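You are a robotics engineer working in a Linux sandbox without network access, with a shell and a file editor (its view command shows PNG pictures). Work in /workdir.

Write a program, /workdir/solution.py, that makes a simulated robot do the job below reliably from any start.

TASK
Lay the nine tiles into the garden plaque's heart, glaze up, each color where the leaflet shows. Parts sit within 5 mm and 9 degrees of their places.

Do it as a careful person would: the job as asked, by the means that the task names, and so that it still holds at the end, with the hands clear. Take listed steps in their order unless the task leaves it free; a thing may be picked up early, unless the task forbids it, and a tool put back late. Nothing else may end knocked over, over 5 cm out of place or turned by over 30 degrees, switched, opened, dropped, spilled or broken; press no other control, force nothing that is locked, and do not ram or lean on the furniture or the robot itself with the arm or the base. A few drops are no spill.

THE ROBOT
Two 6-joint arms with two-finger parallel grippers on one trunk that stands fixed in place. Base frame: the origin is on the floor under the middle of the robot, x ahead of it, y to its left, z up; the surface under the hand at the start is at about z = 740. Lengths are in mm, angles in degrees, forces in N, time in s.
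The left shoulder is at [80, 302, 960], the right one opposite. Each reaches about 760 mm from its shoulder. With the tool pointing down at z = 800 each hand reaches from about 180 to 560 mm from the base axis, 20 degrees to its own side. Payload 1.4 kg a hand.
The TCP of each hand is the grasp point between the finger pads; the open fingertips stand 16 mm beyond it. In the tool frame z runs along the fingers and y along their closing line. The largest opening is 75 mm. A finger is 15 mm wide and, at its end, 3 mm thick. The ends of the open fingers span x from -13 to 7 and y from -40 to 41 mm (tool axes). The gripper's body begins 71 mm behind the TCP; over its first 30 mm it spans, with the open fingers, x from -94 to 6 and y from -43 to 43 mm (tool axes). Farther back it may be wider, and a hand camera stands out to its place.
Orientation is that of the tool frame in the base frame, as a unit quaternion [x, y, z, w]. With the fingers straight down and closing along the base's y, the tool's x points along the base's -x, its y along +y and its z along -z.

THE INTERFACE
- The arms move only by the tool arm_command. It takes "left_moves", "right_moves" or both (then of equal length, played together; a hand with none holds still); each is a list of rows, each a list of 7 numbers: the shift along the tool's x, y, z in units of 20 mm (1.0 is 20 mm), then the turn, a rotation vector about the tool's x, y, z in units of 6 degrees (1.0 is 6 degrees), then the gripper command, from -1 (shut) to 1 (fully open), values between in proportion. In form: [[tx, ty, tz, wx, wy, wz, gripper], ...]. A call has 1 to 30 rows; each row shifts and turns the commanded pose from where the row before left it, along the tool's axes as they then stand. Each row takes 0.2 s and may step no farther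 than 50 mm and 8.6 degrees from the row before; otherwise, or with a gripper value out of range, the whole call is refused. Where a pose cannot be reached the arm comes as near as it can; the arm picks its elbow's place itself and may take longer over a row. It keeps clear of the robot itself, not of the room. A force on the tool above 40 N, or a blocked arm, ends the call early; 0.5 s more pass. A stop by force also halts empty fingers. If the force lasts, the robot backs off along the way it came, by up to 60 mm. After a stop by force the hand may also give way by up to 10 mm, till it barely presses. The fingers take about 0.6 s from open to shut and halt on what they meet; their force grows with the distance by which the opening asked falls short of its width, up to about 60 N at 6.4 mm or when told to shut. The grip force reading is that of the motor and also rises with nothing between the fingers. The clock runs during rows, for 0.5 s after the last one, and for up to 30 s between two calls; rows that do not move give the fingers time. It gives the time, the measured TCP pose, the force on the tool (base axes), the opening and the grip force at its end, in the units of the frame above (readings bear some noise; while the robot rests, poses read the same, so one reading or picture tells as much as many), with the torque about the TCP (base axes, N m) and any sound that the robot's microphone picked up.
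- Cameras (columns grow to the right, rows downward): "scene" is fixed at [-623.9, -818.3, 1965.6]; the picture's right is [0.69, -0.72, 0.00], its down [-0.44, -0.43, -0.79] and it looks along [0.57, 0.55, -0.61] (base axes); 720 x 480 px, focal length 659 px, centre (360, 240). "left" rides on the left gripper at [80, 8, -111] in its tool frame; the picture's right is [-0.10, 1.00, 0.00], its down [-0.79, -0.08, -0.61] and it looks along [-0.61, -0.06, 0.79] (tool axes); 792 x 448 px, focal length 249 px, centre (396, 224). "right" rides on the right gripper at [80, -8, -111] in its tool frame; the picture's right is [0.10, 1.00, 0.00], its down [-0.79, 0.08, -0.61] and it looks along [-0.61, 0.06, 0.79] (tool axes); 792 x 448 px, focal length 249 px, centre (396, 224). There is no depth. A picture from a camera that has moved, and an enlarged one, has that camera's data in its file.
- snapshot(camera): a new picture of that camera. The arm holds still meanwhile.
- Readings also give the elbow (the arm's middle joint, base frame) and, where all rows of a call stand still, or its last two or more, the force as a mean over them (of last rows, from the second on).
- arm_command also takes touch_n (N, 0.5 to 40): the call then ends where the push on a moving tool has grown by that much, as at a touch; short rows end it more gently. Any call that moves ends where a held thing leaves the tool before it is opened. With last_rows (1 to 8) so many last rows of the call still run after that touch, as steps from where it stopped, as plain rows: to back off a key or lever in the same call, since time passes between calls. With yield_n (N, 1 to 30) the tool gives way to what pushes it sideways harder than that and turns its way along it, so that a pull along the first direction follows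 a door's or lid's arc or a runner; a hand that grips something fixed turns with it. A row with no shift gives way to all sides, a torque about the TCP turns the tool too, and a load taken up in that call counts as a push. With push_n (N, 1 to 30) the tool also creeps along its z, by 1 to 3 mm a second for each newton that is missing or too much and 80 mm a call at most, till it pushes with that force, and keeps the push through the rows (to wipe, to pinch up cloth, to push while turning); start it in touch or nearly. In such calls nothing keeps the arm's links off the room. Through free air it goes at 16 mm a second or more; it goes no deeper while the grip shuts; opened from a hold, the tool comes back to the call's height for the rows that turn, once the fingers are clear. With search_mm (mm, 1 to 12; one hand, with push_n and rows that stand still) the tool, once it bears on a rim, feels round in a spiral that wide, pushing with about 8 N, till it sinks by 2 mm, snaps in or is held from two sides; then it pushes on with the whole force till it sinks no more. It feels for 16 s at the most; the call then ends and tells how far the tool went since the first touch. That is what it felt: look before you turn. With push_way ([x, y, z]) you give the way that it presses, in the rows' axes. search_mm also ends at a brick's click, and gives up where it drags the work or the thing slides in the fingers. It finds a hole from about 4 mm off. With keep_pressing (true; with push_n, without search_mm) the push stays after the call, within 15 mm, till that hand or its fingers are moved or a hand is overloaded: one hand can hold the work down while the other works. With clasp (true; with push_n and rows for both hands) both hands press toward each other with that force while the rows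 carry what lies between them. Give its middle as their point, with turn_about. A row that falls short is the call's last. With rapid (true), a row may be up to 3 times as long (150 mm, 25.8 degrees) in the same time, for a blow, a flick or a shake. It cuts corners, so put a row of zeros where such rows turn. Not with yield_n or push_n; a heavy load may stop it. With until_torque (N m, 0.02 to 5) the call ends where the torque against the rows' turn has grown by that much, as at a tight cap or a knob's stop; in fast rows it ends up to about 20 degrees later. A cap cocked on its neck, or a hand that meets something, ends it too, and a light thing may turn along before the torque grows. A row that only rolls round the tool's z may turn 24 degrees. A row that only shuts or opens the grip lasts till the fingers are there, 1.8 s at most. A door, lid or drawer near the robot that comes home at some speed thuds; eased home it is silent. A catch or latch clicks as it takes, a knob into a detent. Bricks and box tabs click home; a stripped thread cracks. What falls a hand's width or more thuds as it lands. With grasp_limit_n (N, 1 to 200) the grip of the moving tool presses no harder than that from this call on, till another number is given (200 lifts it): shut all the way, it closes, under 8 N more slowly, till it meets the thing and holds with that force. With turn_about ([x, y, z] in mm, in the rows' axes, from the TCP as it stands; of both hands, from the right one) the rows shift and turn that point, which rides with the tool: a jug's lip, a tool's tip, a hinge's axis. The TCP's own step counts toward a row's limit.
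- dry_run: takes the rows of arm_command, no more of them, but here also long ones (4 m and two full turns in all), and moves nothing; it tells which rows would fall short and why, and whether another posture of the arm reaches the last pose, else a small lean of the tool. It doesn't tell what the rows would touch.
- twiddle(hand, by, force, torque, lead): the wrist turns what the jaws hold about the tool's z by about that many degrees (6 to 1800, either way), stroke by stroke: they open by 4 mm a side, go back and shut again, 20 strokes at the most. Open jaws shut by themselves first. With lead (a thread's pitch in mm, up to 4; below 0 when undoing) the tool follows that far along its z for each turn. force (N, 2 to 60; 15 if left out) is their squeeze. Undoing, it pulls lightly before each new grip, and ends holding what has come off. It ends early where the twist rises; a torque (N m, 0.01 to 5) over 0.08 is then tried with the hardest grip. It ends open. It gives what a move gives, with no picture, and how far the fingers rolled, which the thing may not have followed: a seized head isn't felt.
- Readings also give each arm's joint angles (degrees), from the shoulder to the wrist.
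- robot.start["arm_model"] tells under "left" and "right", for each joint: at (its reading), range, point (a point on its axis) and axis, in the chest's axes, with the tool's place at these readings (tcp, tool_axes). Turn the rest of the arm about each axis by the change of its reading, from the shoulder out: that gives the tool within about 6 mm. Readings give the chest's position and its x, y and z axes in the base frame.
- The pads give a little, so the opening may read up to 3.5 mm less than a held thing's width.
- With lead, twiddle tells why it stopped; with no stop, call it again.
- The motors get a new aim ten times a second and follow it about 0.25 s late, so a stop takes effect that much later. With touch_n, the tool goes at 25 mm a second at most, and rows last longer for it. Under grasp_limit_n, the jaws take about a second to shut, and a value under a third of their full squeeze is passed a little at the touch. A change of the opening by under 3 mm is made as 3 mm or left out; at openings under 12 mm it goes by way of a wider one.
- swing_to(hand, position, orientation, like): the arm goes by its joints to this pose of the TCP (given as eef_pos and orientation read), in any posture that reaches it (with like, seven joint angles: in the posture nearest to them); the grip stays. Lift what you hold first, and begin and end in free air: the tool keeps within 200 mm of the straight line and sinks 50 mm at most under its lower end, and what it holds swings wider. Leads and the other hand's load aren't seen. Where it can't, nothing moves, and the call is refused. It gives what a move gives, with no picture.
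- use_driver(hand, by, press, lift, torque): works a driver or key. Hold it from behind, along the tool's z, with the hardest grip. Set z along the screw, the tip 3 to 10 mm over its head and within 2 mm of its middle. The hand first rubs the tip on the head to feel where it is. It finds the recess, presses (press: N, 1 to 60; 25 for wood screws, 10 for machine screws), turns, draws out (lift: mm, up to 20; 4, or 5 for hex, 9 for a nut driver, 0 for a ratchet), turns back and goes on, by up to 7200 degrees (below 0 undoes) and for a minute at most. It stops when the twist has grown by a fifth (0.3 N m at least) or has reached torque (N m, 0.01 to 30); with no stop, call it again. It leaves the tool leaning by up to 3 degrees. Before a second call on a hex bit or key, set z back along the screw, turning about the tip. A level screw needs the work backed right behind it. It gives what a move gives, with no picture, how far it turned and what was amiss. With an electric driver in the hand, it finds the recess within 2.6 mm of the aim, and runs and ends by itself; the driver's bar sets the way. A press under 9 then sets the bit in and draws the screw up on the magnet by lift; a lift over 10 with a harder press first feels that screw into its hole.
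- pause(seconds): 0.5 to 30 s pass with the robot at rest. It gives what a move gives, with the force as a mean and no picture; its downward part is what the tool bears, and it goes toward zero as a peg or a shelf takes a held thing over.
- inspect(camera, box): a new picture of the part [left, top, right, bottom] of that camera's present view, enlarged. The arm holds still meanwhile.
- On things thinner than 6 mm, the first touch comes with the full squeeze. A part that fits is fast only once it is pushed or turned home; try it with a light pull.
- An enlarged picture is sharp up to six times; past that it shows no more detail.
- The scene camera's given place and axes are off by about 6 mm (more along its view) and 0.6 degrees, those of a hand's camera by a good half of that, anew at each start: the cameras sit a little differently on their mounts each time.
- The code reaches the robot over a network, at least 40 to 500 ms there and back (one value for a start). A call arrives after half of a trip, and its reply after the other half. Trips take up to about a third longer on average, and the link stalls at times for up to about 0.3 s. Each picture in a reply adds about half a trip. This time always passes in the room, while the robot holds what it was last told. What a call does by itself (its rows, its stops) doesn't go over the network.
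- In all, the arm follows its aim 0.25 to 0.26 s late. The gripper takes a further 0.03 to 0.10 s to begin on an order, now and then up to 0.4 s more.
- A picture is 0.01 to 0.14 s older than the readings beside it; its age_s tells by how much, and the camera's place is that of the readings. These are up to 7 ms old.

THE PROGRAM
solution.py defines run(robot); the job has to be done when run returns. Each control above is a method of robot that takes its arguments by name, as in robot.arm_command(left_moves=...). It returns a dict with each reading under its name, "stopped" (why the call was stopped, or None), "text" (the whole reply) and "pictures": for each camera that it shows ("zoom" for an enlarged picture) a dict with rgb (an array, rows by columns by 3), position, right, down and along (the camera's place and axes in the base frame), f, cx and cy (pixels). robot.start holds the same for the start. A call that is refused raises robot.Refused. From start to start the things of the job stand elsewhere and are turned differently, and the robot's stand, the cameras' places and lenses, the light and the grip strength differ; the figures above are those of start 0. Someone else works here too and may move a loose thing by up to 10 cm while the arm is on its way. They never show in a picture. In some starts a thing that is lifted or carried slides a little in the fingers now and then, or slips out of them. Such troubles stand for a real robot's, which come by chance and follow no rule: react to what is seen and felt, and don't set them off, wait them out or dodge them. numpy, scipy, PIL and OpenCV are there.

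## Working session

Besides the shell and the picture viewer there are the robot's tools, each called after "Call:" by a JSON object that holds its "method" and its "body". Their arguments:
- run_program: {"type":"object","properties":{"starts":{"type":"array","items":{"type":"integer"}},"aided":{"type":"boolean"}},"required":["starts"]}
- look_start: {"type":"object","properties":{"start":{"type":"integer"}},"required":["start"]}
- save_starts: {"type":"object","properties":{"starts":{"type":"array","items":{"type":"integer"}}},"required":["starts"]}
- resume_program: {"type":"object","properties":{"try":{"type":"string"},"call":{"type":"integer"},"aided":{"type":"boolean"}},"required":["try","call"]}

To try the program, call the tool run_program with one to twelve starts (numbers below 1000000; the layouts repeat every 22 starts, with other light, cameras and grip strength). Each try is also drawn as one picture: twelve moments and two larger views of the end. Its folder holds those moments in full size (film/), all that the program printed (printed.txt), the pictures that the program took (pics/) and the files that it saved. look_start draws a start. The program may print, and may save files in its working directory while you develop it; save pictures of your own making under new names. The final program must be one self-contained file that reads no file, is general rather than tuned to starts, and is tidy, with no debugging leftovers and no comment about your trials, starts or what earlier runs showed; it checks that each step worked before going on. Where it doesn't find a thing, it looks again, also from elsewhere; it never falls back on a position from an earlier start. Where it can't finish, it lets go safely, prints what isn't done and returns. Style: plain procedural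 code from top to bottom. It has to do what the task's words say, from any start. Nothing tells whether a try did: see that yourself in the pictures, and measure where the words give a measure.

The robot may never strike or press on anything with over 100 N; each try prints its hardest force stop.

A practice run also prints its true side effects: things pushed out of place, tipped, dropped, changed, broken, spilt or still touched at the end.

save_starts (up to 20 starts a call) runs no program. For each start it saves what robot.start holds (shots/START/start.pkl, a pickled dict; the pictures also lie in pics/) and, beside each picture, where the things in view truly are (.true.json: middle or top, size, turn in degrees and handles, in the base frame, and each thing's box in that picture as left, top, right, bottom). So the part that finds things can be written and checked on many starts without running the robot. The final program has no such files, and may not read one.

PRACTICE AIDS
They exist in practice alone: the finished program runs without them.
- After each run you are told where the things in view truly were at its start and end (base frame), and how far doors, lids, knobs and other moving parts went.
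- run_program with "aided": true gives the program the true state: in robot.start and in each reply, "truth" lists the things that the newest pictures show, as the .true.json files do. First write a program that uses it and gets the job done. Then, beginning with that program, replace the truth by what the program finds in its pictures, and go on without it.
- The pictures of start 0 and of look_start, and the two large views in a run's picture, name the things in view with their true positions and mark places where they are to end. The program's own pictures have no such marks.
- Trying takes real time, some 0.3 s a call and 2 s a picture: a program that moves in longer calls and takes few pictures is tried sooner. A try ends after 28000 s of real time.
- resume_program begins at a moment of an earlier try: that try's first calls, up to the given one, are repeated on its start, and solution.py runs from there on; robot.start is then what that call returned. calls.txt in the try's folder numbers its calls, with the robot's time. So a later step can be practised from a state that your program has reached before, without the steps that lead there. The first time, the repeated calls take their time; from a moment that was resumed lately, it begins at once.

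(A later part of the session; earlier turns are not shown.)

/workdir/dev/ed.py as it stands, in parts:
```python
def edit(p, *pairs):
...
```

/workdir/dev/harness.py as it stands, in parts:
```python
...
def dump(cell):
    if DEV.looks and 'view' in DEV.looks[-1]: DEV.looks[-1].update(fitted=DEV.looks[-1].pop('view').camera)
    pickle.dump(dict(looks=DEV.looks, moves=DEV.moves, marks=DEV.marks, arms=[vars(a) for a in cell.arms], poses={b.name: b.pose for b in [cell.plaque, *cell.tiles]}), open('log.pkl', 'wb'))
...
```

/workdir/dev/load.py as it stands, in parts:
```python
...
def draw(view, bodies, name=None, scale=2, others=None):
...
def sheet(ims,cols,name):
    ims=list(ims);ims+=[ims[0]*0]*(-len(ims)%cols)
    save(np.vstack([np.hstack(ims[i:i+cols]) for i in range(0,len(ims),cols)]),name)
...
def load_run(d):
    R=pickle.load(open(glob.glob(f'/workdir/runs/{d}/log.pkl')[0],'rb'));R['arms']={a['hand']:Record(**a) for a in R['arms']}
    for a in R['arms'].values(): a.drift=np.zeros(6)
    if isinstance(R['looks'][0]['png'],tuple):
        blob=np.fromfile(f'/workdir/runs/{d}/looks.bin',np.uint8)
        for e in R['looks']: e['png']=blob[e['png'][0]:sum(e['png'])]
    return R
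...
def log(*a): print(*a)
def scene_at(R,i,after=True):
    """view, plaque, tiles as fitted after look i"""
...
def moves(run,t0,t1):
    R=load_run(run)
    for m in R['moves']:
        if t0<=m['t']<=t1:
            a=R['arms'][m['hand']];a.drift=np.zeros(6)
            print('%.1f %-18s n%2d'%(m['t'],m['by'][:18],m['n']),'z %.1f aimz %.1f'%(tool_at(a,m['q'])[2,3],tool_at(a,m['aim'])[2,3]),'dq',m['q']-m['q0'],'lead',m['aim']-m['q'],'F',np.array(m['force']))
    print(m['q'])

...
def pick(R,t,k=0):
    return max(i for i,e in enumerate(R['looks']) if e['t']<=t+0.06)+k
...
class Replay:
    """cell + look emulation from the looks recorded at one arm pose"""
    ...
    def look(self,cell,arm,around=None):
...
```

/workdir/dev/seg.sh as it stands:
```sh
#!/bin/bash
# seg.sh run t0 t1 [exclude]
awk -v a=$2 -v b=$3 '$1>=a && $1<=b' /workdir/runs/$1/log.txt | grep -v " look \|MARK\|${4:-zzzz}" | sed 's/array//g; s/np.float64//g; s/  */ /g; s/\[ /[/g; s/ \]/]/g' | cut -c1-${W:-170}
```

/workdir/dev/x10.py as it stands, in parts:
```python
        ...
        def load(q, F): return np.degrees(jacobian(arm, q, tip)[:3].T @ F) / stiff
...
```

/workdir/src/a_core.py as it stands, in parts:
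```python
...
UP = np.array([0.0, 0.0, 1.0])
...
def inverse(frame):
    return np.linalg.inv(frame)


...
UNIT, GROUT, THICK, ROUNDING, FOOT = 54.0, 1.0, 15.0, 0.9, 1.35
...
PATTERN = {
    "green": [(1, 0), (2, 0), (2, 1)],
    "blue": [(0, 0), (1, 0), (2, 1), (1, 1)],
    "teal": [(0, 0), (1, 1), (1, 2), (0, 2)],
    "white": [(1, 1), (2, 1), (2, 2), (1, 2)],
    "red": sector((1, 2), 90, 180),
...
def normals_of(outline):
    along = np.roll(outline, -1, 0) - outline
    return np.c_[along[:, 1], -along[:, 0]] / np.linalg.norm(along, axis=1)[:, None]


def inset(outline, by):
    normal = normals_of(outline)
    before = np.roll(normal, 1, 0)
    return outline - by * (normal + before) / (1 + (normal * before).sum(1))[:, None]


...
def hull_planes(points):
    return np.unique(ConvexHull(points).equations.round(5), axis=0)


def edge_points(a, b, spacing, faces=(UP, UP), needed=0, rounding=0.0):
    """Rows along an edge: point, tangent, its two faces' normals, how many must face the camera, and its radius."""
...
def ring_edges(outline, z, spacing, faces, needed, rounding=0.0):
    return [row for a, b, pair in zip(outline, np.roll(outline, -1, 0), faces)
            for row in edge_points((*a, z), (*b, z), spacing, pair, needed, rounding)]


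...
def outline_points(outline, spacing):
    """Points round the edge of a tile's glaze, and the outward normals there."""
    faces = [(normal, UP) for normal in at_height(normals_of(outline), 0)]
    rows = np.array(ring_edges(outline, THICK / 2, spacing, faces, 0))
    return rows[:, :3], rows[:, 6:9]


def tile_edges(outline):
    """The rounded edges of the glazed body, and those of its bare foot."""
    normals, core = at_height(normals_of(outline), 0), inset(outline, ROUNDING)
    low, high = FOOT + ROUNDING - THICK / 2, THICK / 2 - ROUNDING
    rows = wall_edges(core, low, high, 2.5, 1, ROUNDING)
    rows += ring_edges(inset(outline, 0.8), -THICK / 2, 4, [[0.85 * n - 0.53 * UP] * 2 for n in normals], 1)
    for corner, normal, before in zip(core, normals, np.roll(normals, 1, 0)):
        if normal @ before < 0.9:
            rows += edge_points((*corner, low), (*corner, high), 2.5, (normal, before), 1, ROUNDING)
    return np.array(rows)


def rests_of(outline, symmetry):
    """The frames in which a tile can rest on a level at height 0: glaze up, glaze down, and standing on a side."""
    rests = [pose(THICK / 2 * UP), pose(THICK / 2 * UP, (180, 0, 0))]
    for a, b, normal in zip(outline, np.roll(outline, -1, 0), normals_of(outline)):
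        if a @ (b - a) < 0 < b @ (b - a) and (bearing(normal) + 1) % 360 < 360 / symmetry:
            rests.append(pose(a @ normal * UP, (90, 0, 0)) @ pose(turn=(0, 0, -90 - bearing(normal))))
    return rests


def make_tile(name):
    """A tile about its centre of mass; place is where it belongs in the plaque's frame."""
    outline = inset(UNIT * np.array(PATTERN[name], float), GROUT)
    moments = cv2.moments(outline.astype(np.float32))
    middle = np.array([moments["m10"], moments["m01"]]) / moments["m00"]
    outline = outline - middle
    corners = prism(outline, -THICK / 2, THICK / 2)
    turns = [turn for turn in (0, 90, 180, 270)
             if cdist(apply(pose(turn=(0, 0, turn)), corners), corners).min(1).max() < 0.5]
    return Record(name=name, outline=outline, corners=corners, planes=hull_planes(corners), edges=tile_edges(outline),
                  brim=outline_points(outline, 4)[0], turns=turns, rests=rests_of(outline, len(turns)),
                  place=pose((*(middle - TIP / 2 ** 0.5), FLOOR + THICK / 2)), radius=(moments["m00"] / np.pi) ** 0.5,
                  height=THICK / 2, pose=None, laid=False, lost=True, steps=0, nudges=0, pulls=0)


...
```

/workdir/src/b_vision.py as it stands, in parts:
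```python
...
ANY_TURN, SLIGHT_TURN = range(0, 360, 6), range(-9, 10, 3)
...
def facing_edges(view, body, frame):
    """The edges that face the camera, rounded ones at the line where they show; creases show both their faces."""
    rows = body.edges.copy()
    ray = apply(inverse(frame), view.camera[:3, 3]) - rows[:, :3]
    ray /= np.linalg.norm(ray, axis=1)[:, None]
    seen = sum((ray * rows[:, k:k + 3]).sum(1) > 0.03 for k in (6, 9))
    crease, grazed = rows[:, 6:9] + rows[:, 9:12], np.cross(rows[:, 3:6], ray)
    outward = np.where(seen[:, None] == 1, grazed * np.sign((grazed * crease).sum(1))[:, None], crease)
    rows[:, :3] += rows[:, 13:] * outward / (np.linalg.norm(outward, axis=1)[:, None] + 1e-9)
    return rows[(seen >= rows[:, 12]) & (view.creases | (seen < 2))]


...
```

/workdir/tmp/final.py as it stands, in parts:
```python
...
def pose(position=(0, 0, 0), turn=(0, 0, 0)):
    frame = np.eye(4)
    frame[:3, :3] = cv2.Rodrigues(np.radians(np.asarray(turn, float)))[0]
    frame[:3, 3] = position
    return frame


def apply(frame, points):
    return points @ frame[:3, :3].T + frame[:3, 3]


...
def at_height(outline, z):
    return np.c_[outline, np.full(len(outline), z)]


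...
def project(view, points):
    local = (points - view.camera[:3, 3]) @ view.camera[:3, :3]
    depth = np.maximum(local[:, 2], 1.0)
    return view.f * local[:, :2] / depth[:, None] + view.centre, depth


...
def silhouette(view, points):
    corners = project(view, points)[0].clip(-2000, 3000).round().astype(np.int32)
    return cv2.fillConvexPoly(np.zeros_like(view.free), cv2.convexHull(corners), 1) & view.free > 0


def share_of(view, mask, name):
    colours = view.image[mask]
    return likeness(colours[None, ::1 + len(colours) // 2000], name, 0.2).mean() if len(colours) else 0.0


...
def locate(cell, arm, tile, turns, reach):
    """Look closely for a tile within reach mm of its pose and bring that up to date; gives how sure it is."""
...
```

View /workdir/tmp/a.png

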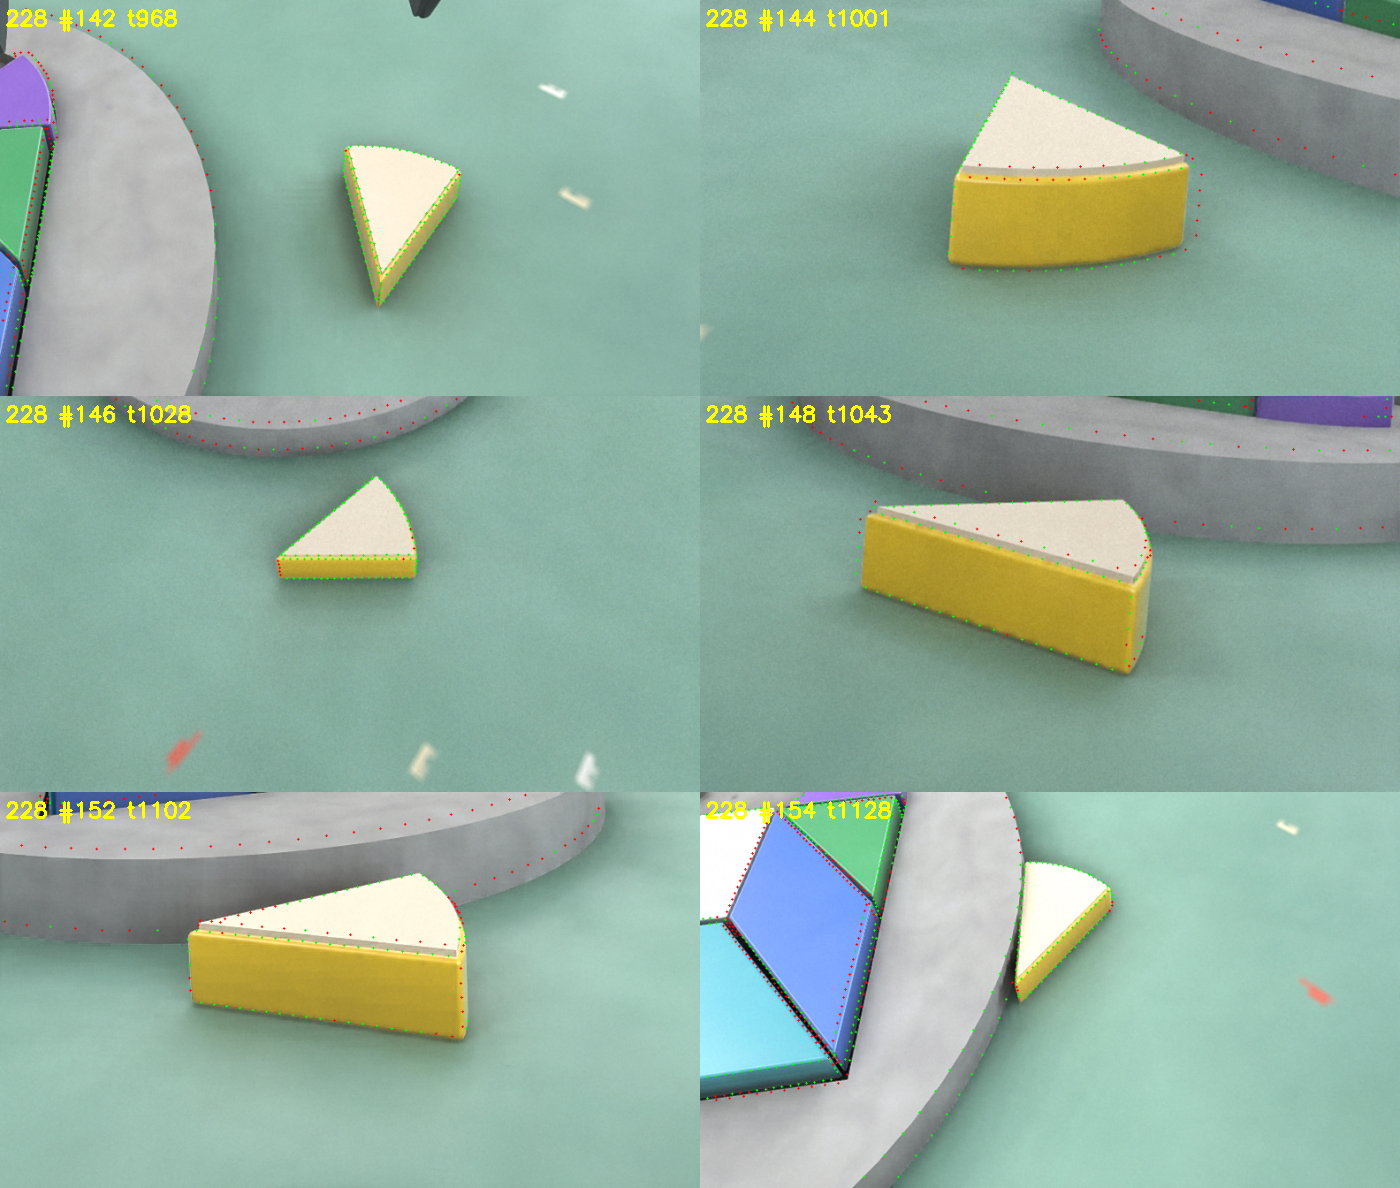

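```bash
cd /workdir/dev; cat > t44.py <<'E'
exec(open('load.py').read())
R=load_run('041_start228')
_bf=best_fit
def best_fit(view, tile, frames, spread, camera_spread, others, windows):
    given=view.camera; k=tile.pose
    for f in frames:
        view.camera=given
        s=_bf(view,tile,[f],spread,camera_spread,others,windows)
        print('   start',(f-K)[:3,3],'->',(tile.pose-K)[:3,3],'cam',(view.camera-given)[:3,3],'%.2f'%s,'win',np.round(windows))
    view.camera=given
    return _bf(view,tile,frames,spread,camera_spread,others,windows)
for t in (998.5,1001.9,1039.8,1043.4,1098.9,1102.4):
    P=Replay('041_start228',t,R); look=P.look; tile=P.T['yellow']; K=tile.pose
    v=P.look(P.cell,P.arm); ray=(K-v.camera)[:3,3]; print(t,'ray',ray,'elev %.0f'%np.degrees(np.arcsin(-ray[2]/np.linalg.norm(ray))))
    locate(P.cell,P.arm,tile,SLIGHT_TURN,12.8)
for t in (968.3,1028.5,1069,1128.1):
    i=pick(R,t); v,B=scene_at(R,i); tile=[b for b in B if b.name=='yellow'][0]
    side=np.sign(tile.pose[2,2]); face=silhouette(v,apply(tile.pose,at_height(tile.outline*.6,side*THICK/2)))
    c=np.median(v.image[face],axis=0); print(t,c,cv2.cvtColor(np.float32(c[None,None]/255),cv2.COLOR_RGB2HSV),share_of(v,face,'clay'),share_of(v,face,'yellow'))
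print([a.gains for a in R['arms'].values()])
E
python3 t44.py
```

```text
998.5 ray [ -25.68  156.77 -127.08] elev 39
   start [-0.  0. -0.] -> [-1.18 -0.13 -0.  ] cam [0.2  0.02 1.55] 0.84 win [17. 10.  6.  3.  2.]
   start [-1.06 -2.7  -0.  ] -> [-0.43 -2.97 -0.  ] cam [-0.11  0.05  0.57] 0.90 win [17. 10.  6.  3.  2.]
   start [-0.99 -2.2  -0.  ] -> [-0.39 -2.89 -0.  ] cam [-0.1   0.12  0.56] 0.91 win [17. 10.  6.  3.  2.]
   start [-0.65 -2.84 -0.  ] -> [-0.38 -3.   -0.  ] cam [-0.05  0.03  0.56] 0.91 win [17. 10.  6.  3.  2.]
  locate yellow 0.91 [-0.39 -2.89 -0.    0.    0.   -0.1 ] cam [-0.1   0.12  0.56] place  up -1.0
1001.9 ray [-27.38 153.85 -58.71] elev 21
   start [ 0. -0.  0.] -> [ 0.43  4.26 -0.  ] cam [-0.07 -0.74  2.03] 0.91 win [30. 15.  8.  4.  2.]
   start [ 2.51 -8.63  0.  ] -> [ 3.01 -6.96  0.  ] cam [-0.09 -0.29  0.48] 0.92 win [30. 15.  8.  4.  2.]
   start [ 2.33 -9.81  0.  ] -> [ 2.94 -7.22  0.  ] cam [-0.11 -0.45  0.45] 0.93 win [30. 15.  8.  4.  2.]
   start [ 3.51 -7.13  0.  ] -> [ 2.64 -3.78 -0.  ] cam [ 0.15 -0.58  1.17] 0.90 win [30. 15.  8.  4.  2.]
  locate yellow 0.93 [ 2.94 -7.22  0.   -0.   -0.   -0.34] cam [-0.11 -0.45  0.45] place  up -1.0
1039.8 ray [  74.29  129.35 -125.63] elev 40
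   start [-0. -0.  0.] -> [ 0.16 -1.33  0.  ] cam [-0.03  0.23 -1.19] 0.80 win [18. 11.  6.  3.  2.]
   start [2.29 0.28 0.  ] -> [ 2.02 -0.36  0.  ] cam [ 0.05  0.11 -0.5 ] 0.83 win [18. 11.  6.  3.  2.]
   start [2.66 0.6  0.  ] -> [3.   0.67 0.  ] cam [-0.06 -0.01 -0.09] 0.86 win [18. 11.  6.  3.  2.]
   start [ 2.26 -0.17  0.  ] -> [ 2.07 -0.4   0.  ] cam [ 0.03  0.04 -0.46] 0.83 win [18. 11.  6.  3.  2.]
  locate yellow 0.86 [3.   0.67 0.   0.   0.   1.01] cam [-0.06 -0.01 -0.09] place  up -1.0
1043.4 ray [ 70.29 129.06 -56.35] elev 21
   start [ 0.  0. -0.] -> [ 0.33 -0.57 -0.  ] cam [-0.06  0.1   1.41] 0.71 win [30. 15.  8.  4.  2.]
   start [-3.9  -8.05 -0.  ] -> [-3.89 -6.48  0.  ] cam [-0.   -0.27 -0.67] 0.87 win [30. 15.  8.  4.  2.]
   start [-3.42 -7.1  -0.  ] -> [-2.63 -4.75 -0.  ] cam [-0.14 -0.41  0.18] 0.90 win [30. 15.  8.  4.  2.]
   start [-3.53 -6.36 -0.  ] -> [-1.99 -3.25 -0.  ] cam [-0.27 -0.54  1.62] 0.90 win [30. 15.  8.  4.  2.]
  locate yellow 0.9 [-2.63 -4.75 -0.    0.    0.    0.16] cam [-0.14 -0.41  0.18] place  up -1.0
1098.9 ray [ 126.96   77.61 -134.28] elev 42
   start [ 0.  0. -0.] -> [-0.39 -0.2  -0.  ] cam [ 0.07  0.03 -0.15] 0.59 win [18. 10.  6.  3.  2.]
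   start [ 2.53  3.16 -0.  ] -> [ 2.16  2.4  -0.  ] cam [ 0.06  0.13 -0.98] 0.76 win [18. 10.  6.  3.  2.]
   start [ 1.98  2.86 -0.  ] -> [-1.07  1.23 -0.  ] cam [ 0.53  0.28 -2.9 ] 0.81 win [18. 10.  6.  3.  2.]
   start [ 2.99  3.2  -0.  ] -> [ 2.13  2.44 -0.  ] cam [ 0.15  0.13 -0.66] 0.68 win [18. 10.  6.  3.  2.]
  locate yellow 0.81 [-1.07  1.23 -0.   -0.   -0.   -0.88] cam [ 0.53  0.28 -2.9 ] place  up -1.0
1102.4 ray [125.52  79.46 -67.5 ] elev 24
   start [ 0.  0. -0.] -> [-0.78 -2.32 -0.  ] cam [ 0.14  0.4  -1.29] 0.82 win [26. 14.  7.  4.  2.]
   start [-0.94 -2.99 -0.  ] -> [-1.29 -3.41 -0.  ] cam [ 0.06  0.07 -1.14] 0.80 win [26. 14.  7.  4.  2.]
   start [-0.56 -2.95 -0.  ] -> [-0.14 -2.83 -0.  ] cam [-0.07 -0.02  0.15] 0.86 win [26. 14.  7.  4.  2.]
   start [-0.32 -2.63 -0.  ] -> [ 0.18 -2.33 -0.  ] cam [-0.09 -0.05  0.64] 0.82 win [26. 14.  7.  4.  2.]
  locate yellow 0.86 [-0.14 -2.83 -0.    0.    0.    1.16] cam [-0.07 -0.02  0.15] place  up -1.0
968.3 [255. 243. 220.] [[[39.43  0.14  1.  ]]] 0.9370045 0.000420554
1028.5 [236. 226. 207.] [[[39.31  0.12  0.93]]] 0.8328699 3.0509977e-05
1069 [235. 225. 207.] [[[38.57  0.12  0.92]]] 0.81083524 1.5741993e-05
1128.1 [255. 255. 247.] [[[60.    0.03  1.  ]]] 0.003335631 0.0
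[array([1.02, 1.  , 1.05]), array([1.  , 1.03, 1.12])]
```

```bash
cd /workdir; W=190 dev/seg.sh 041_start237 1014 1060 "entry\|gap\|plaque" | head -30; cd dev; python3 - <<'E'
exec(open('load.py').read())
R=load_run('041_start228')
ims=[]
for i,box in ((144,(230,150,600,400)),(152,(200,130,620,380)),(142,(250,100,500,330)),(154,(300,80,520,340))):
    v,B=scene_at(R,i); im=v.image[::-1,::-1]
    t=[b for b in B if b.name=='yellow'][0]; px=project(v,apply(t.pose,t.corners))[0]; c=(np.array([791,447])-px.mean(0)).astype(int); h=int(np.ptp(px,axis=0).max()*.62)
    crop=cv2.getRectSubPix(np.ascontiguousarray(im),(2*h,int(1.4*h)),tuple(map(float,c))); ims.append(cv2.resize(crop,(700,490),interpolation=cv2.INTER_CUBIC))
sheet(ims,2,'a')
E
moves() { :; }; python3 - <<'E'
exec(open('/workdir/dev/load.py').read())
moves('041_start237',1030,1053)
E
```

```text
1014.8 locate pink 0.95 [5.94 5.21 -0. -0. -0. 122.25] cam [0.13 -0.01 0.27] place up 1.0
1014.8 PLAN pink ('left', (315.0), 46, '', 'direct') None None
1025.9 locate pink 0.99 [4.68 0.13 0. 0. 0. 0.17] cam [0.16 0.48 -2.72] place up 1.0
1029.7 locate pink 0.94 [-3.18 -2.9 -0. -0. 0. 0.06] cam [-0.16 -0.53 1.83] place up 1.0
1038.5 down [-0.2 0.86 -2.77 0.11 -1.12 0.12] lead [0.18 0.82 -0.21 -0.44 0.4 0.06]
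1052.5 at rest [3.94 -1.32 6.74 -0.59 -2.16 -0.02] lead [0.1 -0.48 0.09 -0.05 -0.1 -0.13]
1052.5 SETBACK the fingers did not come to rest at the pink tile
1059.2 PLAN pink ('left', (300.0), 27, '', (([300., 225.]), -45)) None None
1032.5 trim/come_down     n 4 z 801.1 aimz 806.7 dq [ 0.15 -0.1   0.42 -0.87  0.39  0.89] lead [ 0.34  0.05 -1.23  0.99  0.41  0.13] F [ 9.4 -1.8  0.1]
1034.3 trim/come_down     n 4 z 805.8 aimz 807.5 dq [ 0.23 -0.09 -0.89  1.5   0.02  0.2 ] lead [ 0.33  0.04 -0.34  0.28  0.39 -0.1 ] F [ 5.5 -0.7 -0.1]
1036.1 trim/come_down     n 4 z 802.0 aimz 808.3 dq [ 0.1   0.08  0.69 -0.    0.   -0.3 ] lead [ 0.26 -0.13 -1.02  0.68  0.39  0.  ] F [ 6.9 -1.2 -0.4]
1038.5 hoist/come_down    n 7 z 767.5 aimz 761.8 dq [ 0.03  4.3  -0.81 -2.91 -0.01  0.  ] lead [ 0.18  0.82 -0.21 -0.44  0.4   0.06] F [-8.4  3.2  1.8]
1040.3 trim/reach_down    n 4 z 767.3 aimz 767.2 dq [ 0.02  0.64 -1.19  0.09  0.19  0.2 ] lead [ 0.09 -0.43  0.97 -0.66  0.21 -0.1 ] F [ 5.3 -1.5 -0.4]
1042.0 trim/reach_down    n 4 z 758.7 aimz 761.7 dq [ 0.07  1.18 -0.39  0.62  0.11  0.1 ] lead [-0.02 -0.99  1.36 -0.84  0.1  -0.25] F [ 8.8 -1.5 -1.5]
1043.7 trim/reach_down    n 4 z 757.3 aimz 758.5 dq [-0.1  -1.24  2.88 -2.01  0.11 -0.6 ] lead [ 0.01  0.61 -1.51  1.24 -0.01  0.25] F [-0.2 -0.6  0. ]
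1045.4 trim/reach_down    n 4 z 763.1 aimz 770.5 dq [-0.02 -0.46 -0.39  0.79 -0.    0.8 ] lead [ 0.07 -0.29 -1.13  0.5  -0.01 -0.14] F [13.1 -3.4 -2.5]
1047.2 trim/reach_down    n 4 z 768.7 aimz 769.9 dq [ 0.02 -0.68  0.09 -0.23 -0.01 -0.29] lead [ 0.1   0.47 -1.22  0.45  0.   -0.07] F [ 1.4 -0.3  0. ]
1049.0 trim/reach_down    n 4 z 773.0 aimz 771.1 dq [ 0.01 -0.13 -0.71  0.31  0.   -0.  ] lead [ 0.12  0.46 -0.51  0.05  0.   -0.07] F [ 0.3 -0.1  0. ]
1050.7 trim/reach_down    n 4 z 767.9 aimz 769.5 dq [ 0.08  1.27 -1.41  0.51  0.01  0.1 ] lead [ 0.06 -0.62  0.9  -0.27 -0.01 -0.16] F [ 5.7 -1.7 -1.3]
1052.5 trim/reach_down    n 4 z 758.0 aimz 761.7 dq [-0.09  0.73  0.81  0.2   0.09 -0.1 ] lead [ 0.1  -0.48  0.09 -0.05 -0.1  -0.13] F [ 6.9 -2.2  0.1]
[-38.53  19.31  89.2   70.19  89.12  -6.3 ]
```

View /workdir/tmp/a.png

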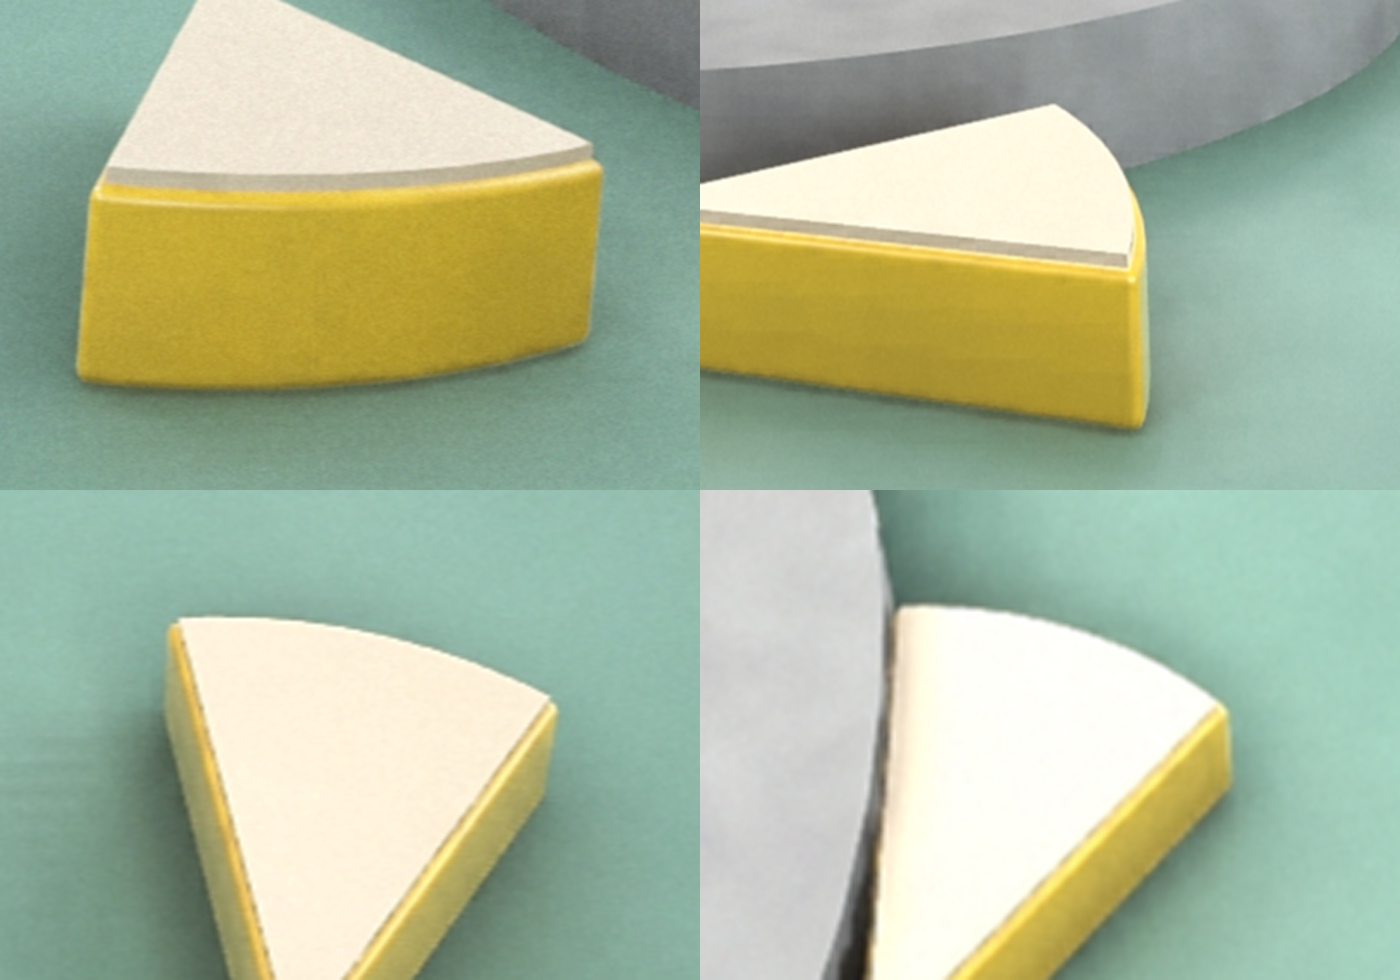

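```bash
cd /workdir; python3 - <<'E'
import sys; sys.path.insert(0,'/workdir/dev')
from ed import edit
edit('src/a_core.py',
(('def tile_edges(outline):','\n\n\ndef rests_of'),
'''def tile_edges(outline, side):
    """The rounded edges of the glazed body and those of its bare foot, as seen from the glaze or (-1) from the back."""
    normals, core, foot = at_height(normals_of(outline), 0), inset(outline, ROUNDING), inset(outline, 0.8)
    low, high = FOOT + ROUNDING - THICK / 2, THICK / 2 - ROUNDING
    rows = ring_edges(core, high, 2.5, [(n, UP) for n in normals], 1, ROUNDING)
    if side > 0:
        rows += ring_edges(core, low, 2.5, [(n, -UP) for n in normals], 1, ROUNDING)
        rows += ring_edges(foot, -THICK / 2, 4, [[0.85 * n - 0.53 * UP] * 2 for n in normals], 1)
    else:
        rows += ring_edges(foot, -THICK / 2, 2.5, [(n, -UP) for n in normals], 1)
        rows += ring_edges(foot, FOOT - THICK / 2, 4, [(n, n) for n in normals], 1)
    for corner, normal, before in zip(core, normals, np.roll(normals, 1, 0)):
        if normal @ before < 0.9:
            rows += edge_points((*corner, low), (*corner, high), 2.5, (normal, before), 1, ROUNDING)
    return np.array(rows)'''),
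('''planes=hull_planes(corners), edges=tile_edges(outline),
                  brim=outline_points(outline, 4)[0], turns=turns, rests=rests_of(outline, len(turns)),
''','''planes=hull_planes(corners), turns=turns,
                  edges=tile_edges(outline, 1), back_edges=tile_edges(outline, -1),
                  brim=outline_points(outline, 4)[0], rests=rests_of(outline, len(turns)),
'''))
edit('src/b_vision.py',
('''    rows = body.edges.copy()
    ray = apply(inverse(frame), view.camera[:3, 3]) - rows[:, :3]
''','''    eye = apply(inverse(frame), view.camera[:3, 3])
    rows = (body.back_edges if body.name in PATTERN and eye[2] < -THICK / 2 else body.edges).copy()
    ray = eye - rows[:, :3]
'''))
E
cd dev; python3 t44.py | head -40
```

```text
998.5 ray [ -25.68  156.77 -127.08] elev 39
   start [-0.  0. -0.] -> [-0.73 -1.09 -0.  ] cam [0.13 0.19 1.39] 0.98 win [17. 10.  6.  3.  2.]
   start [-1.06 -2.7  -0.  ] -> [-0.92 -1.51 -0.  ] cam [-0.02 -0.21  1.41] 0.98 win [17. 10.  6.  3.  2.]
   start [-1.01 -2.93 -0.  ] -> [-0.9  -1.53 -0.  ] cam [-0.02 -0.24  1.39] 0.98 win [17. 10.  6.  3.  2.]
   start [-1.13 -3.2  -0.  ] -> [-0.95 -1.59 -0.  ] cam [-0.03 -0.28  1.41] 0.98 win [17. 10.  6.  3.  2.]
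  locate yellow 0.98 [-0.73 -1.09 -0.    0.    0.   -0.13] cam [0.13 0.19 1.39] place  up -1.0
1001.9 ray [-27.38 153.85 -58.71] elev 21
   start [ 0. -0.  0.] -> [ 0.8   2.63 -0.  ] cam [-0.14 -0.46  1.33] 0.72 win [30. 15.  8.  4.  2.]
   start [ 2.58 -8.23  0.  ] -> [ 1.92 -3.4  -0.  ] cam [ 0.11 -0.84  0.74] 0.94 win [30. 15.  8.  4.  2.]
   start [ 2.78 -8.53  0.  ] -> [ 1.99 -3.4  -0.  ] cam [ 0.14 -0.89  0.76] 0.96 win [30. 15.  8.  4.  2.]
   start [ 2.51 -8.63  0.  ] -> [ 1.9  -3.58 -0.  ] cam [ 0.11 -0.88  0.69] 0.94 win [30. 15.  8.  4.  2.]
  locate yellow 0.96 [ 1.99 -3.4  -0.   -0.   -0.   -0.11] cam [ 0.14 -0.89  0.76] place  up -1.0
1039.8 ray [  74.29  129.35 -125.63] elev 40
   start [-0. -0.  0.] -> [ 0.6  -1.57  0.  ] cam [-0.1   0.27 -0.93] 0.84 win [18. 11.  6.  3.  2.]
   start [ 2.13 -0.81  0.  ] -> [ 2.83 -0.4   0.  ] cam [-0.12 -0.07  0.15] 0.77 win [18. 11.  6.  3.  2.]
   start [ 2.13 -0.81  0.  ] -> [ 1.82 -1.14  0.  ] cam [ 0.05  0.06 -0.32] 0.85 win [18. 11.  6.  3.  2.]
   start [ 2.39 -0.68  0.  ] -> [ 2.63 -0.78  0.  ] cam [-0.04  0.02 -0.1 ] 0.89 win [18. 11.  6.  3.  2.]
  locate yellow 0.89 [ 2.63 -0.78  0.    0.    0.    2.25] cam [-0.04  0.02 -0.1 ] place  up -1.0
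1043.4 ray [ 70.29 129.06 -56.35] elev 21
   start [ 0.  0. -0.] -> [ 0.12 -0.48 -0.  ] cam [-0.02  0.08  1.2 ] 0.68 win [30. 15.  8.  4.  2.]
   start [-3.42 -7.1  -0.  ] -> [-1.23 -3.53 -0.  ] cam [-0.38 -0.62  0.88] 0.92 win [30. 15.  8.  4.  2.]
   start [-3.28 -7.14 -0.  ] -> [-0.32 -1.24 -0.  ] cam [-0.51 -1.03  2.13] 0.94 win [30. 15.  8.  4.  2.]
   start [-3.99 -6.96 -0.  ] -> [-1.   -2.24 -0.  ] cam [-0.52 -0.82  1.87] 1.00 win [30. 15.  8.  4.  2.]
  locate yellow 1.0 [-1.   -2.24 -0.   -0.   -0.   -3.2 ] cam [-0.52 -0.82  1.87] place  up -1.0
1098.9 ray [ 126.96   77.61 -134.28] elev 42
   start [ 0.  0. -0.] -> [-1.05 -0.6  -0.  ] cam [ 0.18  0.1  -0.84] 0.68 win [18. 10.  6.  3.  2.]
   start [ 1.41  2.15 -0.  ] -> [ 2.04  1.58 -0.  ] cam [-0.11  0.1  -1.42] 0.95 win [18. 10.  6.  3.  2.]
   start [ 1.57  1.83 -0.  ] -> [ 2.13  1.67 -0.  ] cam [-0.1   0.03 -1.18] 0.94 win [18. 10.  6.  3.  2.]
   start [ 1.67  2.09 -0.  ] -> [ 0.93  1.81 -0.  ] cam [ 0.13  0.05 -0.57] 0.84 win [18. 10.  6.  3.  2.]
  locate yellow 0.95 [ 2.04  1.58 -0.    0.    0.   -0.26] cam [-0.11  0.1  -1.42] place  up -1.0
1102.4 ray [125.52  79.46 -67.5 ] elev 24
   start [ 0.  0. -0.] -> [ 3.73 -0.22 -0.  ] cam [-0.65  0.04  2.01] 0.94 win [26. 14.  7.  4.  2.]
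   start [-2.08 -3.84 -0.  ] -> [-0.09 -2.82 -0.  ] cam [-0.34 -0.18  1.1 ] 0.88 win [26. 14.  7.  4.  2.]
   start [-1.71 -3.8  -0.  ] -> [ 2.05 -1.83 -0.  ] cam [-0.65 -0.34  1.52] 0.90 win [26. 14.  7.  4.  2.]
   start [-2.08 -3.84 -0.  ] -> [-0.1  -2.79 -0.  ] cam [-0.34 -0.18  1.17] 0.87 win [26. 14.  7.  4.  2.]
  locate yellow 0.94 [ 3.73 -0.22 -0.   -0.    0.   -0.19] cam [-0.65  0.04  2.01] place  up -1.0
968.3 [255. 243. 220.] [[[39.43  0.14  1.  ]]] 0.9370045 0.000420554
1028.5 [236. 226. 207.] [[[39.31  0.12  0.93]]] 0.8328699 3.0509977e-05
1069 [235. 225. 207.] [[[38.57  0.12  0.92]]] 0.81083524 1.5741993e-05
1128.1 [255. 255. 247.] [[[60.    0.03  1.  ]]] 0.003335631 0.0
```

```bash
cd /workdir/dev; cat > t45.py <<'E'
exec(open('load.py').read())
R=load_run('041_start228')
_bf=best_fit
def best_fit(view, tile, frames, spread, camera_spread, others, windows):
    given=view.camera; k=tile.pose
    for f in frames:
        view.camera=given
        s=_bf(view,tile,[f],spread,camera_spread,others,windows); o=''
        for _ in range(4):
            o+=' %.1f/%.2f'%(np.linalg.norm((tile.pose-view.camera)[:3,3]),s)
            s=_bf(view,tile,[tile.pose],spread,camera_spread,others,windows[1:])
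        print('   ',o)
    view.camera=given
    return _bf(view,tile,frames,spread,camera_spread,others,windows)
ims=[]
for t in (998.5,1001.9,1039.8,1043.4,1098.9,1102.4):
    P=Replay('041_start228',t,R); look=P.look; tile=P.T['yellow']; K=tile.pose
    locate(P.cell,P.arm,tile,SLIGHT_TURN,12.8)
    ims.append(cv2.resize(draw(P.view,[tile],scale=1)[::-1,::-1],(700,396),interpolation=cv2.INTER_AREA))
sheet(ims,2,'a')
E
python3 t45.py
```

```text
     203.4/0.98 203.5/1.00 203.5/1.00 203.4/1.00
     203.4/0.98 203.5/1.00 203.5/1.00 203.4/1.00
     203.4/0.98 203.5/1.00 203.5/1.00 203.4/1.00
     203.4/0.98 203.5/1.00 203.5/1.00 203.4/1.00
  locate yellow 0.98 [-0.73 -1.09 -0.    0.    0.   -0.13] cam [0.13 0.19 1.39] place  up -1.0
     170.1/0.72 170.2/0.69 170.1/0.69 170.1/0.69
     164.6/0.94 164.7/0.97 164.6/0.98 164.4/0.96
     164.6/0.96 164.7/0.97 164.5/0.94 164.4/0.96
     164.4/0.94 164.6/0.98 164.6/0.94 164.4/0.96
  locate yellow 0.96 [ 1.99 -3.4  -0.   -0.   -0.   -0.11] cam [ 0.14 -0.89  0.76] place  up -1.0
     193.5/0.84 193.2/0.89 193.1/0.91 193.1/0.89
     196.1/0.77 199.3/0.97 199.6/0.98 199.6/0.98
     194.7/0.85 194.5/0.88 194.5/0.87 194.5/0.87
     195.5/0.89 195.5/0.89 195.5/0.90 195.5/0.89
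  locate yellow 0.89 [ 2.63 -0.78  0.    0.    0.    2.25] cam [-0.04  0.02 -0.1 ] place  up -1.0
     157.4/0.68 157.0/0.68 158.0/0.73 161.6/0.91
     154.9/0.92 156.3/0.92 158.1/0.93 158.1/0.93
     158.1/0.94 158.2/0.91 158.3/0.94 158.2/0.92
     156.7/1.00 158.1/0.95 158.2/0.93 158.2/0.92
  locate yellow 1.0 [-1.   -2.24 -0.   -0.   -0.   -3.2 ] cam [-0.52 -0.82  1.87] place  up -1.0
     198.8/0.68 198.4/0.68 197.4/0.66 196.2/0.68
     201.4/0.95 201.5/0.95 201.3/0.96 201.2/0.95
     201.7/0.94 201.6/0.95 201.5/0.96 201.3/0.96
     201.2/0.84 201.1/0.95 201.5/0.95 201.4/0.96
  locate yellow 0.95 [ 2.04  1.58 -0.    0.    0.   -0.26] cam [-0.11  0.1  -1.42] place  up -1.0
     167.3/0.94 167.2/0.92 167.2/0.96 167.2/0.93
     162.6/0.88 162.6/0.88 162.6/0.88 162.7/0.87
     165.2/0.90 167.2/0.93 167.2/0.94 167.2/0.95
     162.6/0.87 162.7/0.87 162.7/0.87 162.7/0.86
  locate yellow 0.94 [ 3.73 -0.22 -0.   -0.    0.   -0.19] cam [-0.65  0.04  2.01] place  up -1.0
```

View /workdir/tmp/a.png

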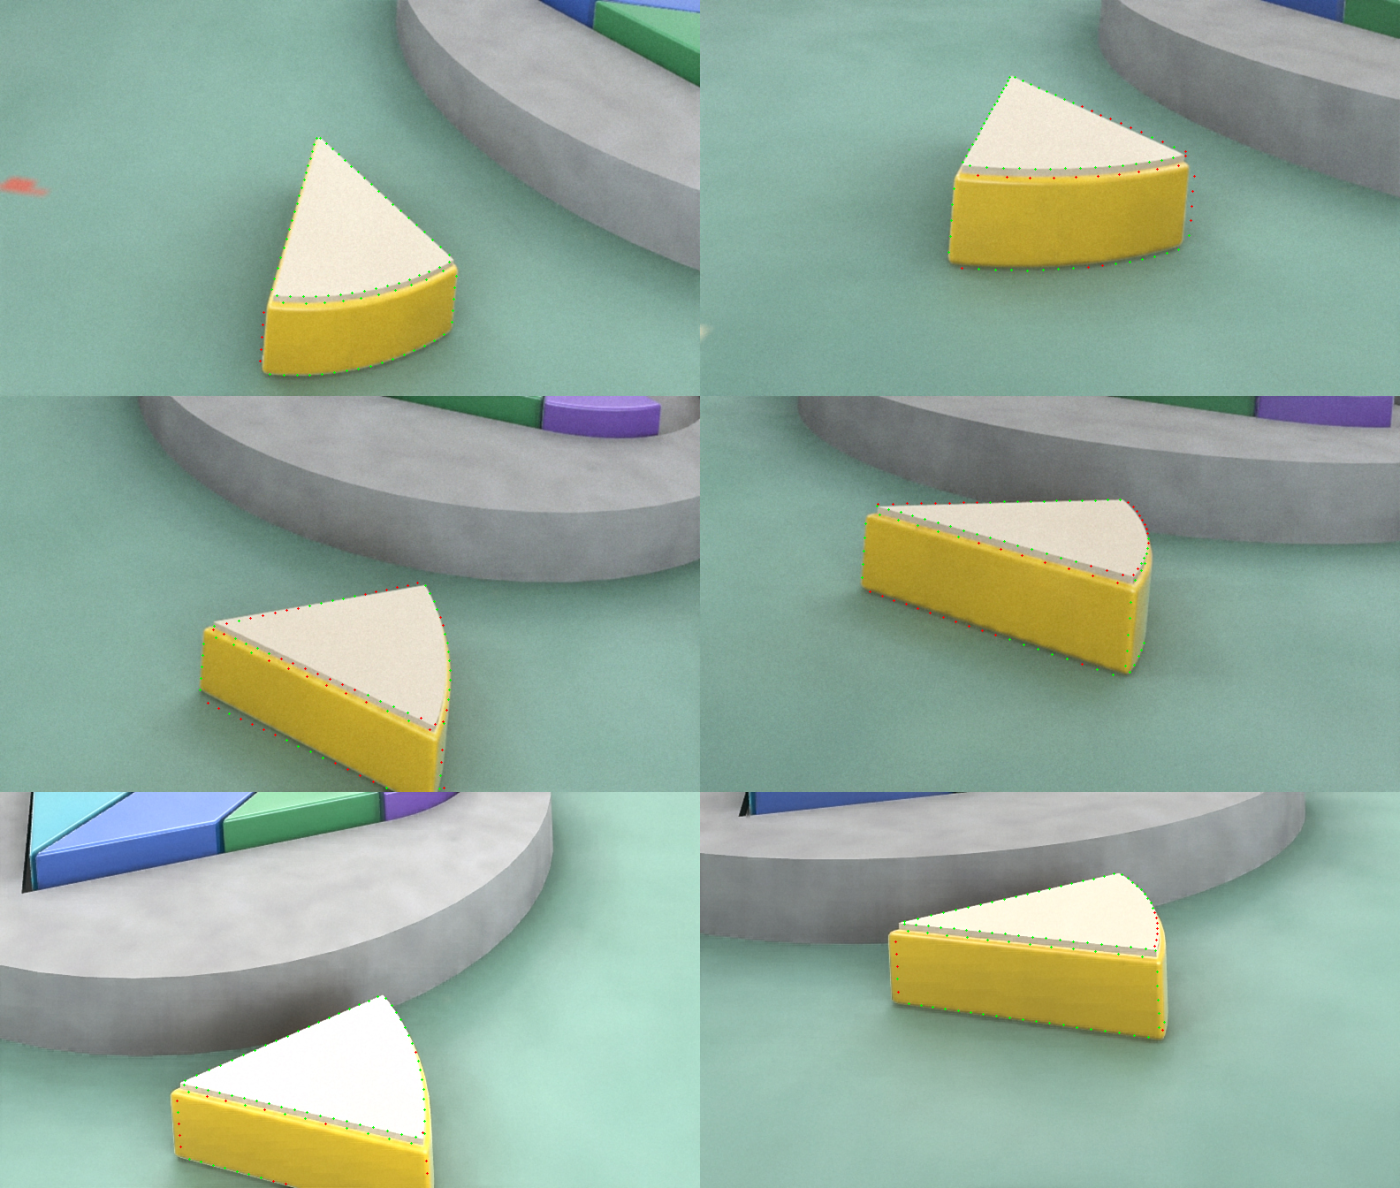

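```bash
cd /workdir/dev; cat > t46.py <<'E'
exec(open('load.py').read())
import re
rows=[]
for d in sorted(glob.glob('/workdir/runs/04[01]_start*')+glob.glob('/workdir/runs/037_start*'))[int(sys.argv[1])::2]:
    run=d.split('/')[-1]; R=load_run(run); last=None
    for l in open(d+'/log.txt'):
        m=re.match(r'\s*[\d.]+ look (\d+)',l)
        if m: last=int(m[1])
        m=re.match(r'\s*[\d.]+\s+locate (\w+) ([\d.]+) .* up (\S+)',l)
        if m and float(m[2])>0.85 and abs(float(m[3]))>0.9:
            v,B=scene_at(R,last); t=[b for b in B if b.name==m[1]][0]
            if t.pose is None or abs(t.pose[2,2])<.9: continue
            side=np.sign(t.pose[2,2]); face=silhouette(v,apply(t.pose,at_height(t.outline*.8,side*THICK/2)))
            if face.sum()<50: continue
            c=np.median(v.image[face],axis=0)
            rows.append((run,last,t.name,side,*c,share_of(v,face,'clay'),share_of(v,face,t.name),(v.image[face].min(1)>232).mean()))
pickle.dump(rows,open('/tmp/rows%s.pkl'%sys.argv[1],'wb'))
E
export OMP_NUM_THREADS=1; (python3 t46.py 0 & python3 t46.py 1; wait); python3 - <<'E'
import pickle,numpy as np,cv2
np.set_printoptions(precision=2,suppress=True,linewidth=190)
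rows=pickle.load(open('/tmp/rows0.pkl','rb'))+pickle.load(open('/tmp/rows1.pkl','rb'))
for name in sorted({r[2] for r in rows}):
  for side in (1,-1):
    a=np.array([r[4:] for r in rows if r[2]==name and r[3]==side])
    if len(a): 
        hsv=cv2.cvtColor(np.float32(a[None,:,:3]/255),cv2.COLOR_RGB2HSV)[0]
        print(name,side,len(a),'clay',np.quantile(a[:,3],[0,.5,.98,1]),'own',np.quantile(a[:,4],[0,.02,.5]),'over',np.quantile(a[:,5],[.5,.98,1]),'sat',np.quantile(hsv[:,1],[0,.02,.5,.98,1]))
print([(r[0],r[1],r[2],np.array(r[4:])) for r in rows if r[3]>0 and (r[7]>0.25 or r[2]!='white' and r[9]>.2)][:14])
print([(r[0],r[1],r[2],np.array(r[4:])) for r in rows if r[3]<0 and r[7]<0.5][:14])
E
```

```text
blue 1 164 clay [0. 0. 0. 0.] own [0.   0.56 1.  ] over [0. 0. 0.] sat [0.01 0.25 0.54 0.69 0.7 ]
green 1 275 clay [0.   0.   0.   0.02] own [0. 0. 1.] over [0. 0. 0.] sat [0.   0.16 0.38 0.6  0.64]
green -1 6 clay [0.95 1.   1.   1.  ] own [0. 0. 0.] over [0. 0. 0.] sat [0.14 0.14 0.17 0.17 0.17]
orange 1 226 clay [0.   0.   0.01 0.42] own [0.   0.03 1.  ] over [0.   0.11 0.7 ] sat [0.06 0.17 0.62 0.82 0.83]
pink 1 191 clay [0.   0.   0.   0.03] own [0. 0. 1.] over [0.   0.34 0.95] sat [0.06 0.11 0.32 0.41 0.42]
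pink -1 11 clay [0.97 1.   1.   1.  ] own [0. 0. 0.] over [0. 0. 0.] sat [0.15 0.15 0.17 0.18 0.18]
purple 1 220 clay [0. 0. 0. 0.] own [0.   0.44 1.  ] over [0.   0.   0.18] sat [0.01 0.23 0.44 0.56 0.58]
purple -1 6 clay [0.86 1.   1.   1.  ] own [0. 0. 0.] over [0. 0. 0.] sat [0.14 0.14 0.15 0.15 0.15]
red 1 225 clay [0.   0.   0.   0.01] own [0.15 0.88 1.  ] over [0. 0. 0.] sat [0.17 0.3  0.51 0.69 0.71]
teal 1 224 clay [0. 0. 0. 0.] own [0. 0. 1.] over [0. 0. 0.] sat [0.02 0.1  0.49 0.71 0.72]
white 1 165 clay [0. 0. 0. 0.] own [0.   0.89 1.  ] over [0.53 1.   1.  ] sat [0.   0.   0.02 0.05 0.24]
yellow 1 245 clay [0.   0.   0.18 1.  ] own [0.   0.01 1.  ] over [0.   0.02 0.93] sat [0.   0.16 0.59 0.85 0.9 ]
yellow -1 42 clay [0.61 1.   1.   1.  ] own [0.   0.   0.17] over [0.   0.01 0.03] sat [0.11 0.11 0.17 0.19 0.2 ]
[('040_start224', 25, 'yellow', array([254.  , 244.  , 195.  ,   0.46,   0.77,   0.  ])), ('040_start224', 130, 'yellow', array([255.  , 248.  , 200.  ,   0.39,   0.67,   0.  ])), ('040_start224', 131, 'yellow', array([246.  , 232.  , 192.  ,   0.66,   0.73,   0.  ])), ('040_start235', 118, 'yellow', array([254.  , 245.  , 203.  ,   0.86,   0.52,   0.  ])), ('040_start238', 92, 'pink', array([255.  , 217.  , 242.  ,   0.  ,   0.51,   0.35])), ('041_start228', 109, 'pink', array([255.  , 230.  , 253.  ,   0.  ,   0.38,   0.48])), ('041_start228', 117, 'pink', array([254.  , 216.  , 243.  ,   0.  ,   0.5 ,   0.34])), ('041_start228', 141, 'yellow', array([161.  , 203.  , 185.  ,   0.02,   0.07,   0.32])), ('041_start228', 154, 'yellow', array([255.  , 255.  , 247.  ,   0.03,   0.  ,   0.93])), ('041_start228', 162, 'orange', array([255.  , 238.  , 235.  ,   0.  ,   0.19,   0.53])), ('041_start228', 193, 'yellow', array([255.  , 254.  , 235.  ,   0.15,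   0.01,   0.71])), ('041_start228', 281, 'yellow', array([210.  , 195.  , 174.  ,   1.  ,   0.16,   0.  ])), ('037_start116', 224, 'yellow', array([255.  , 254.  , 255.  ,   0.07,   0.02,   0.92])), ('037_start121', 114, 'pink', array([255.  , 238.  , 255.  ,   0.  ,   0.  ,   0.95]))]
[]
```

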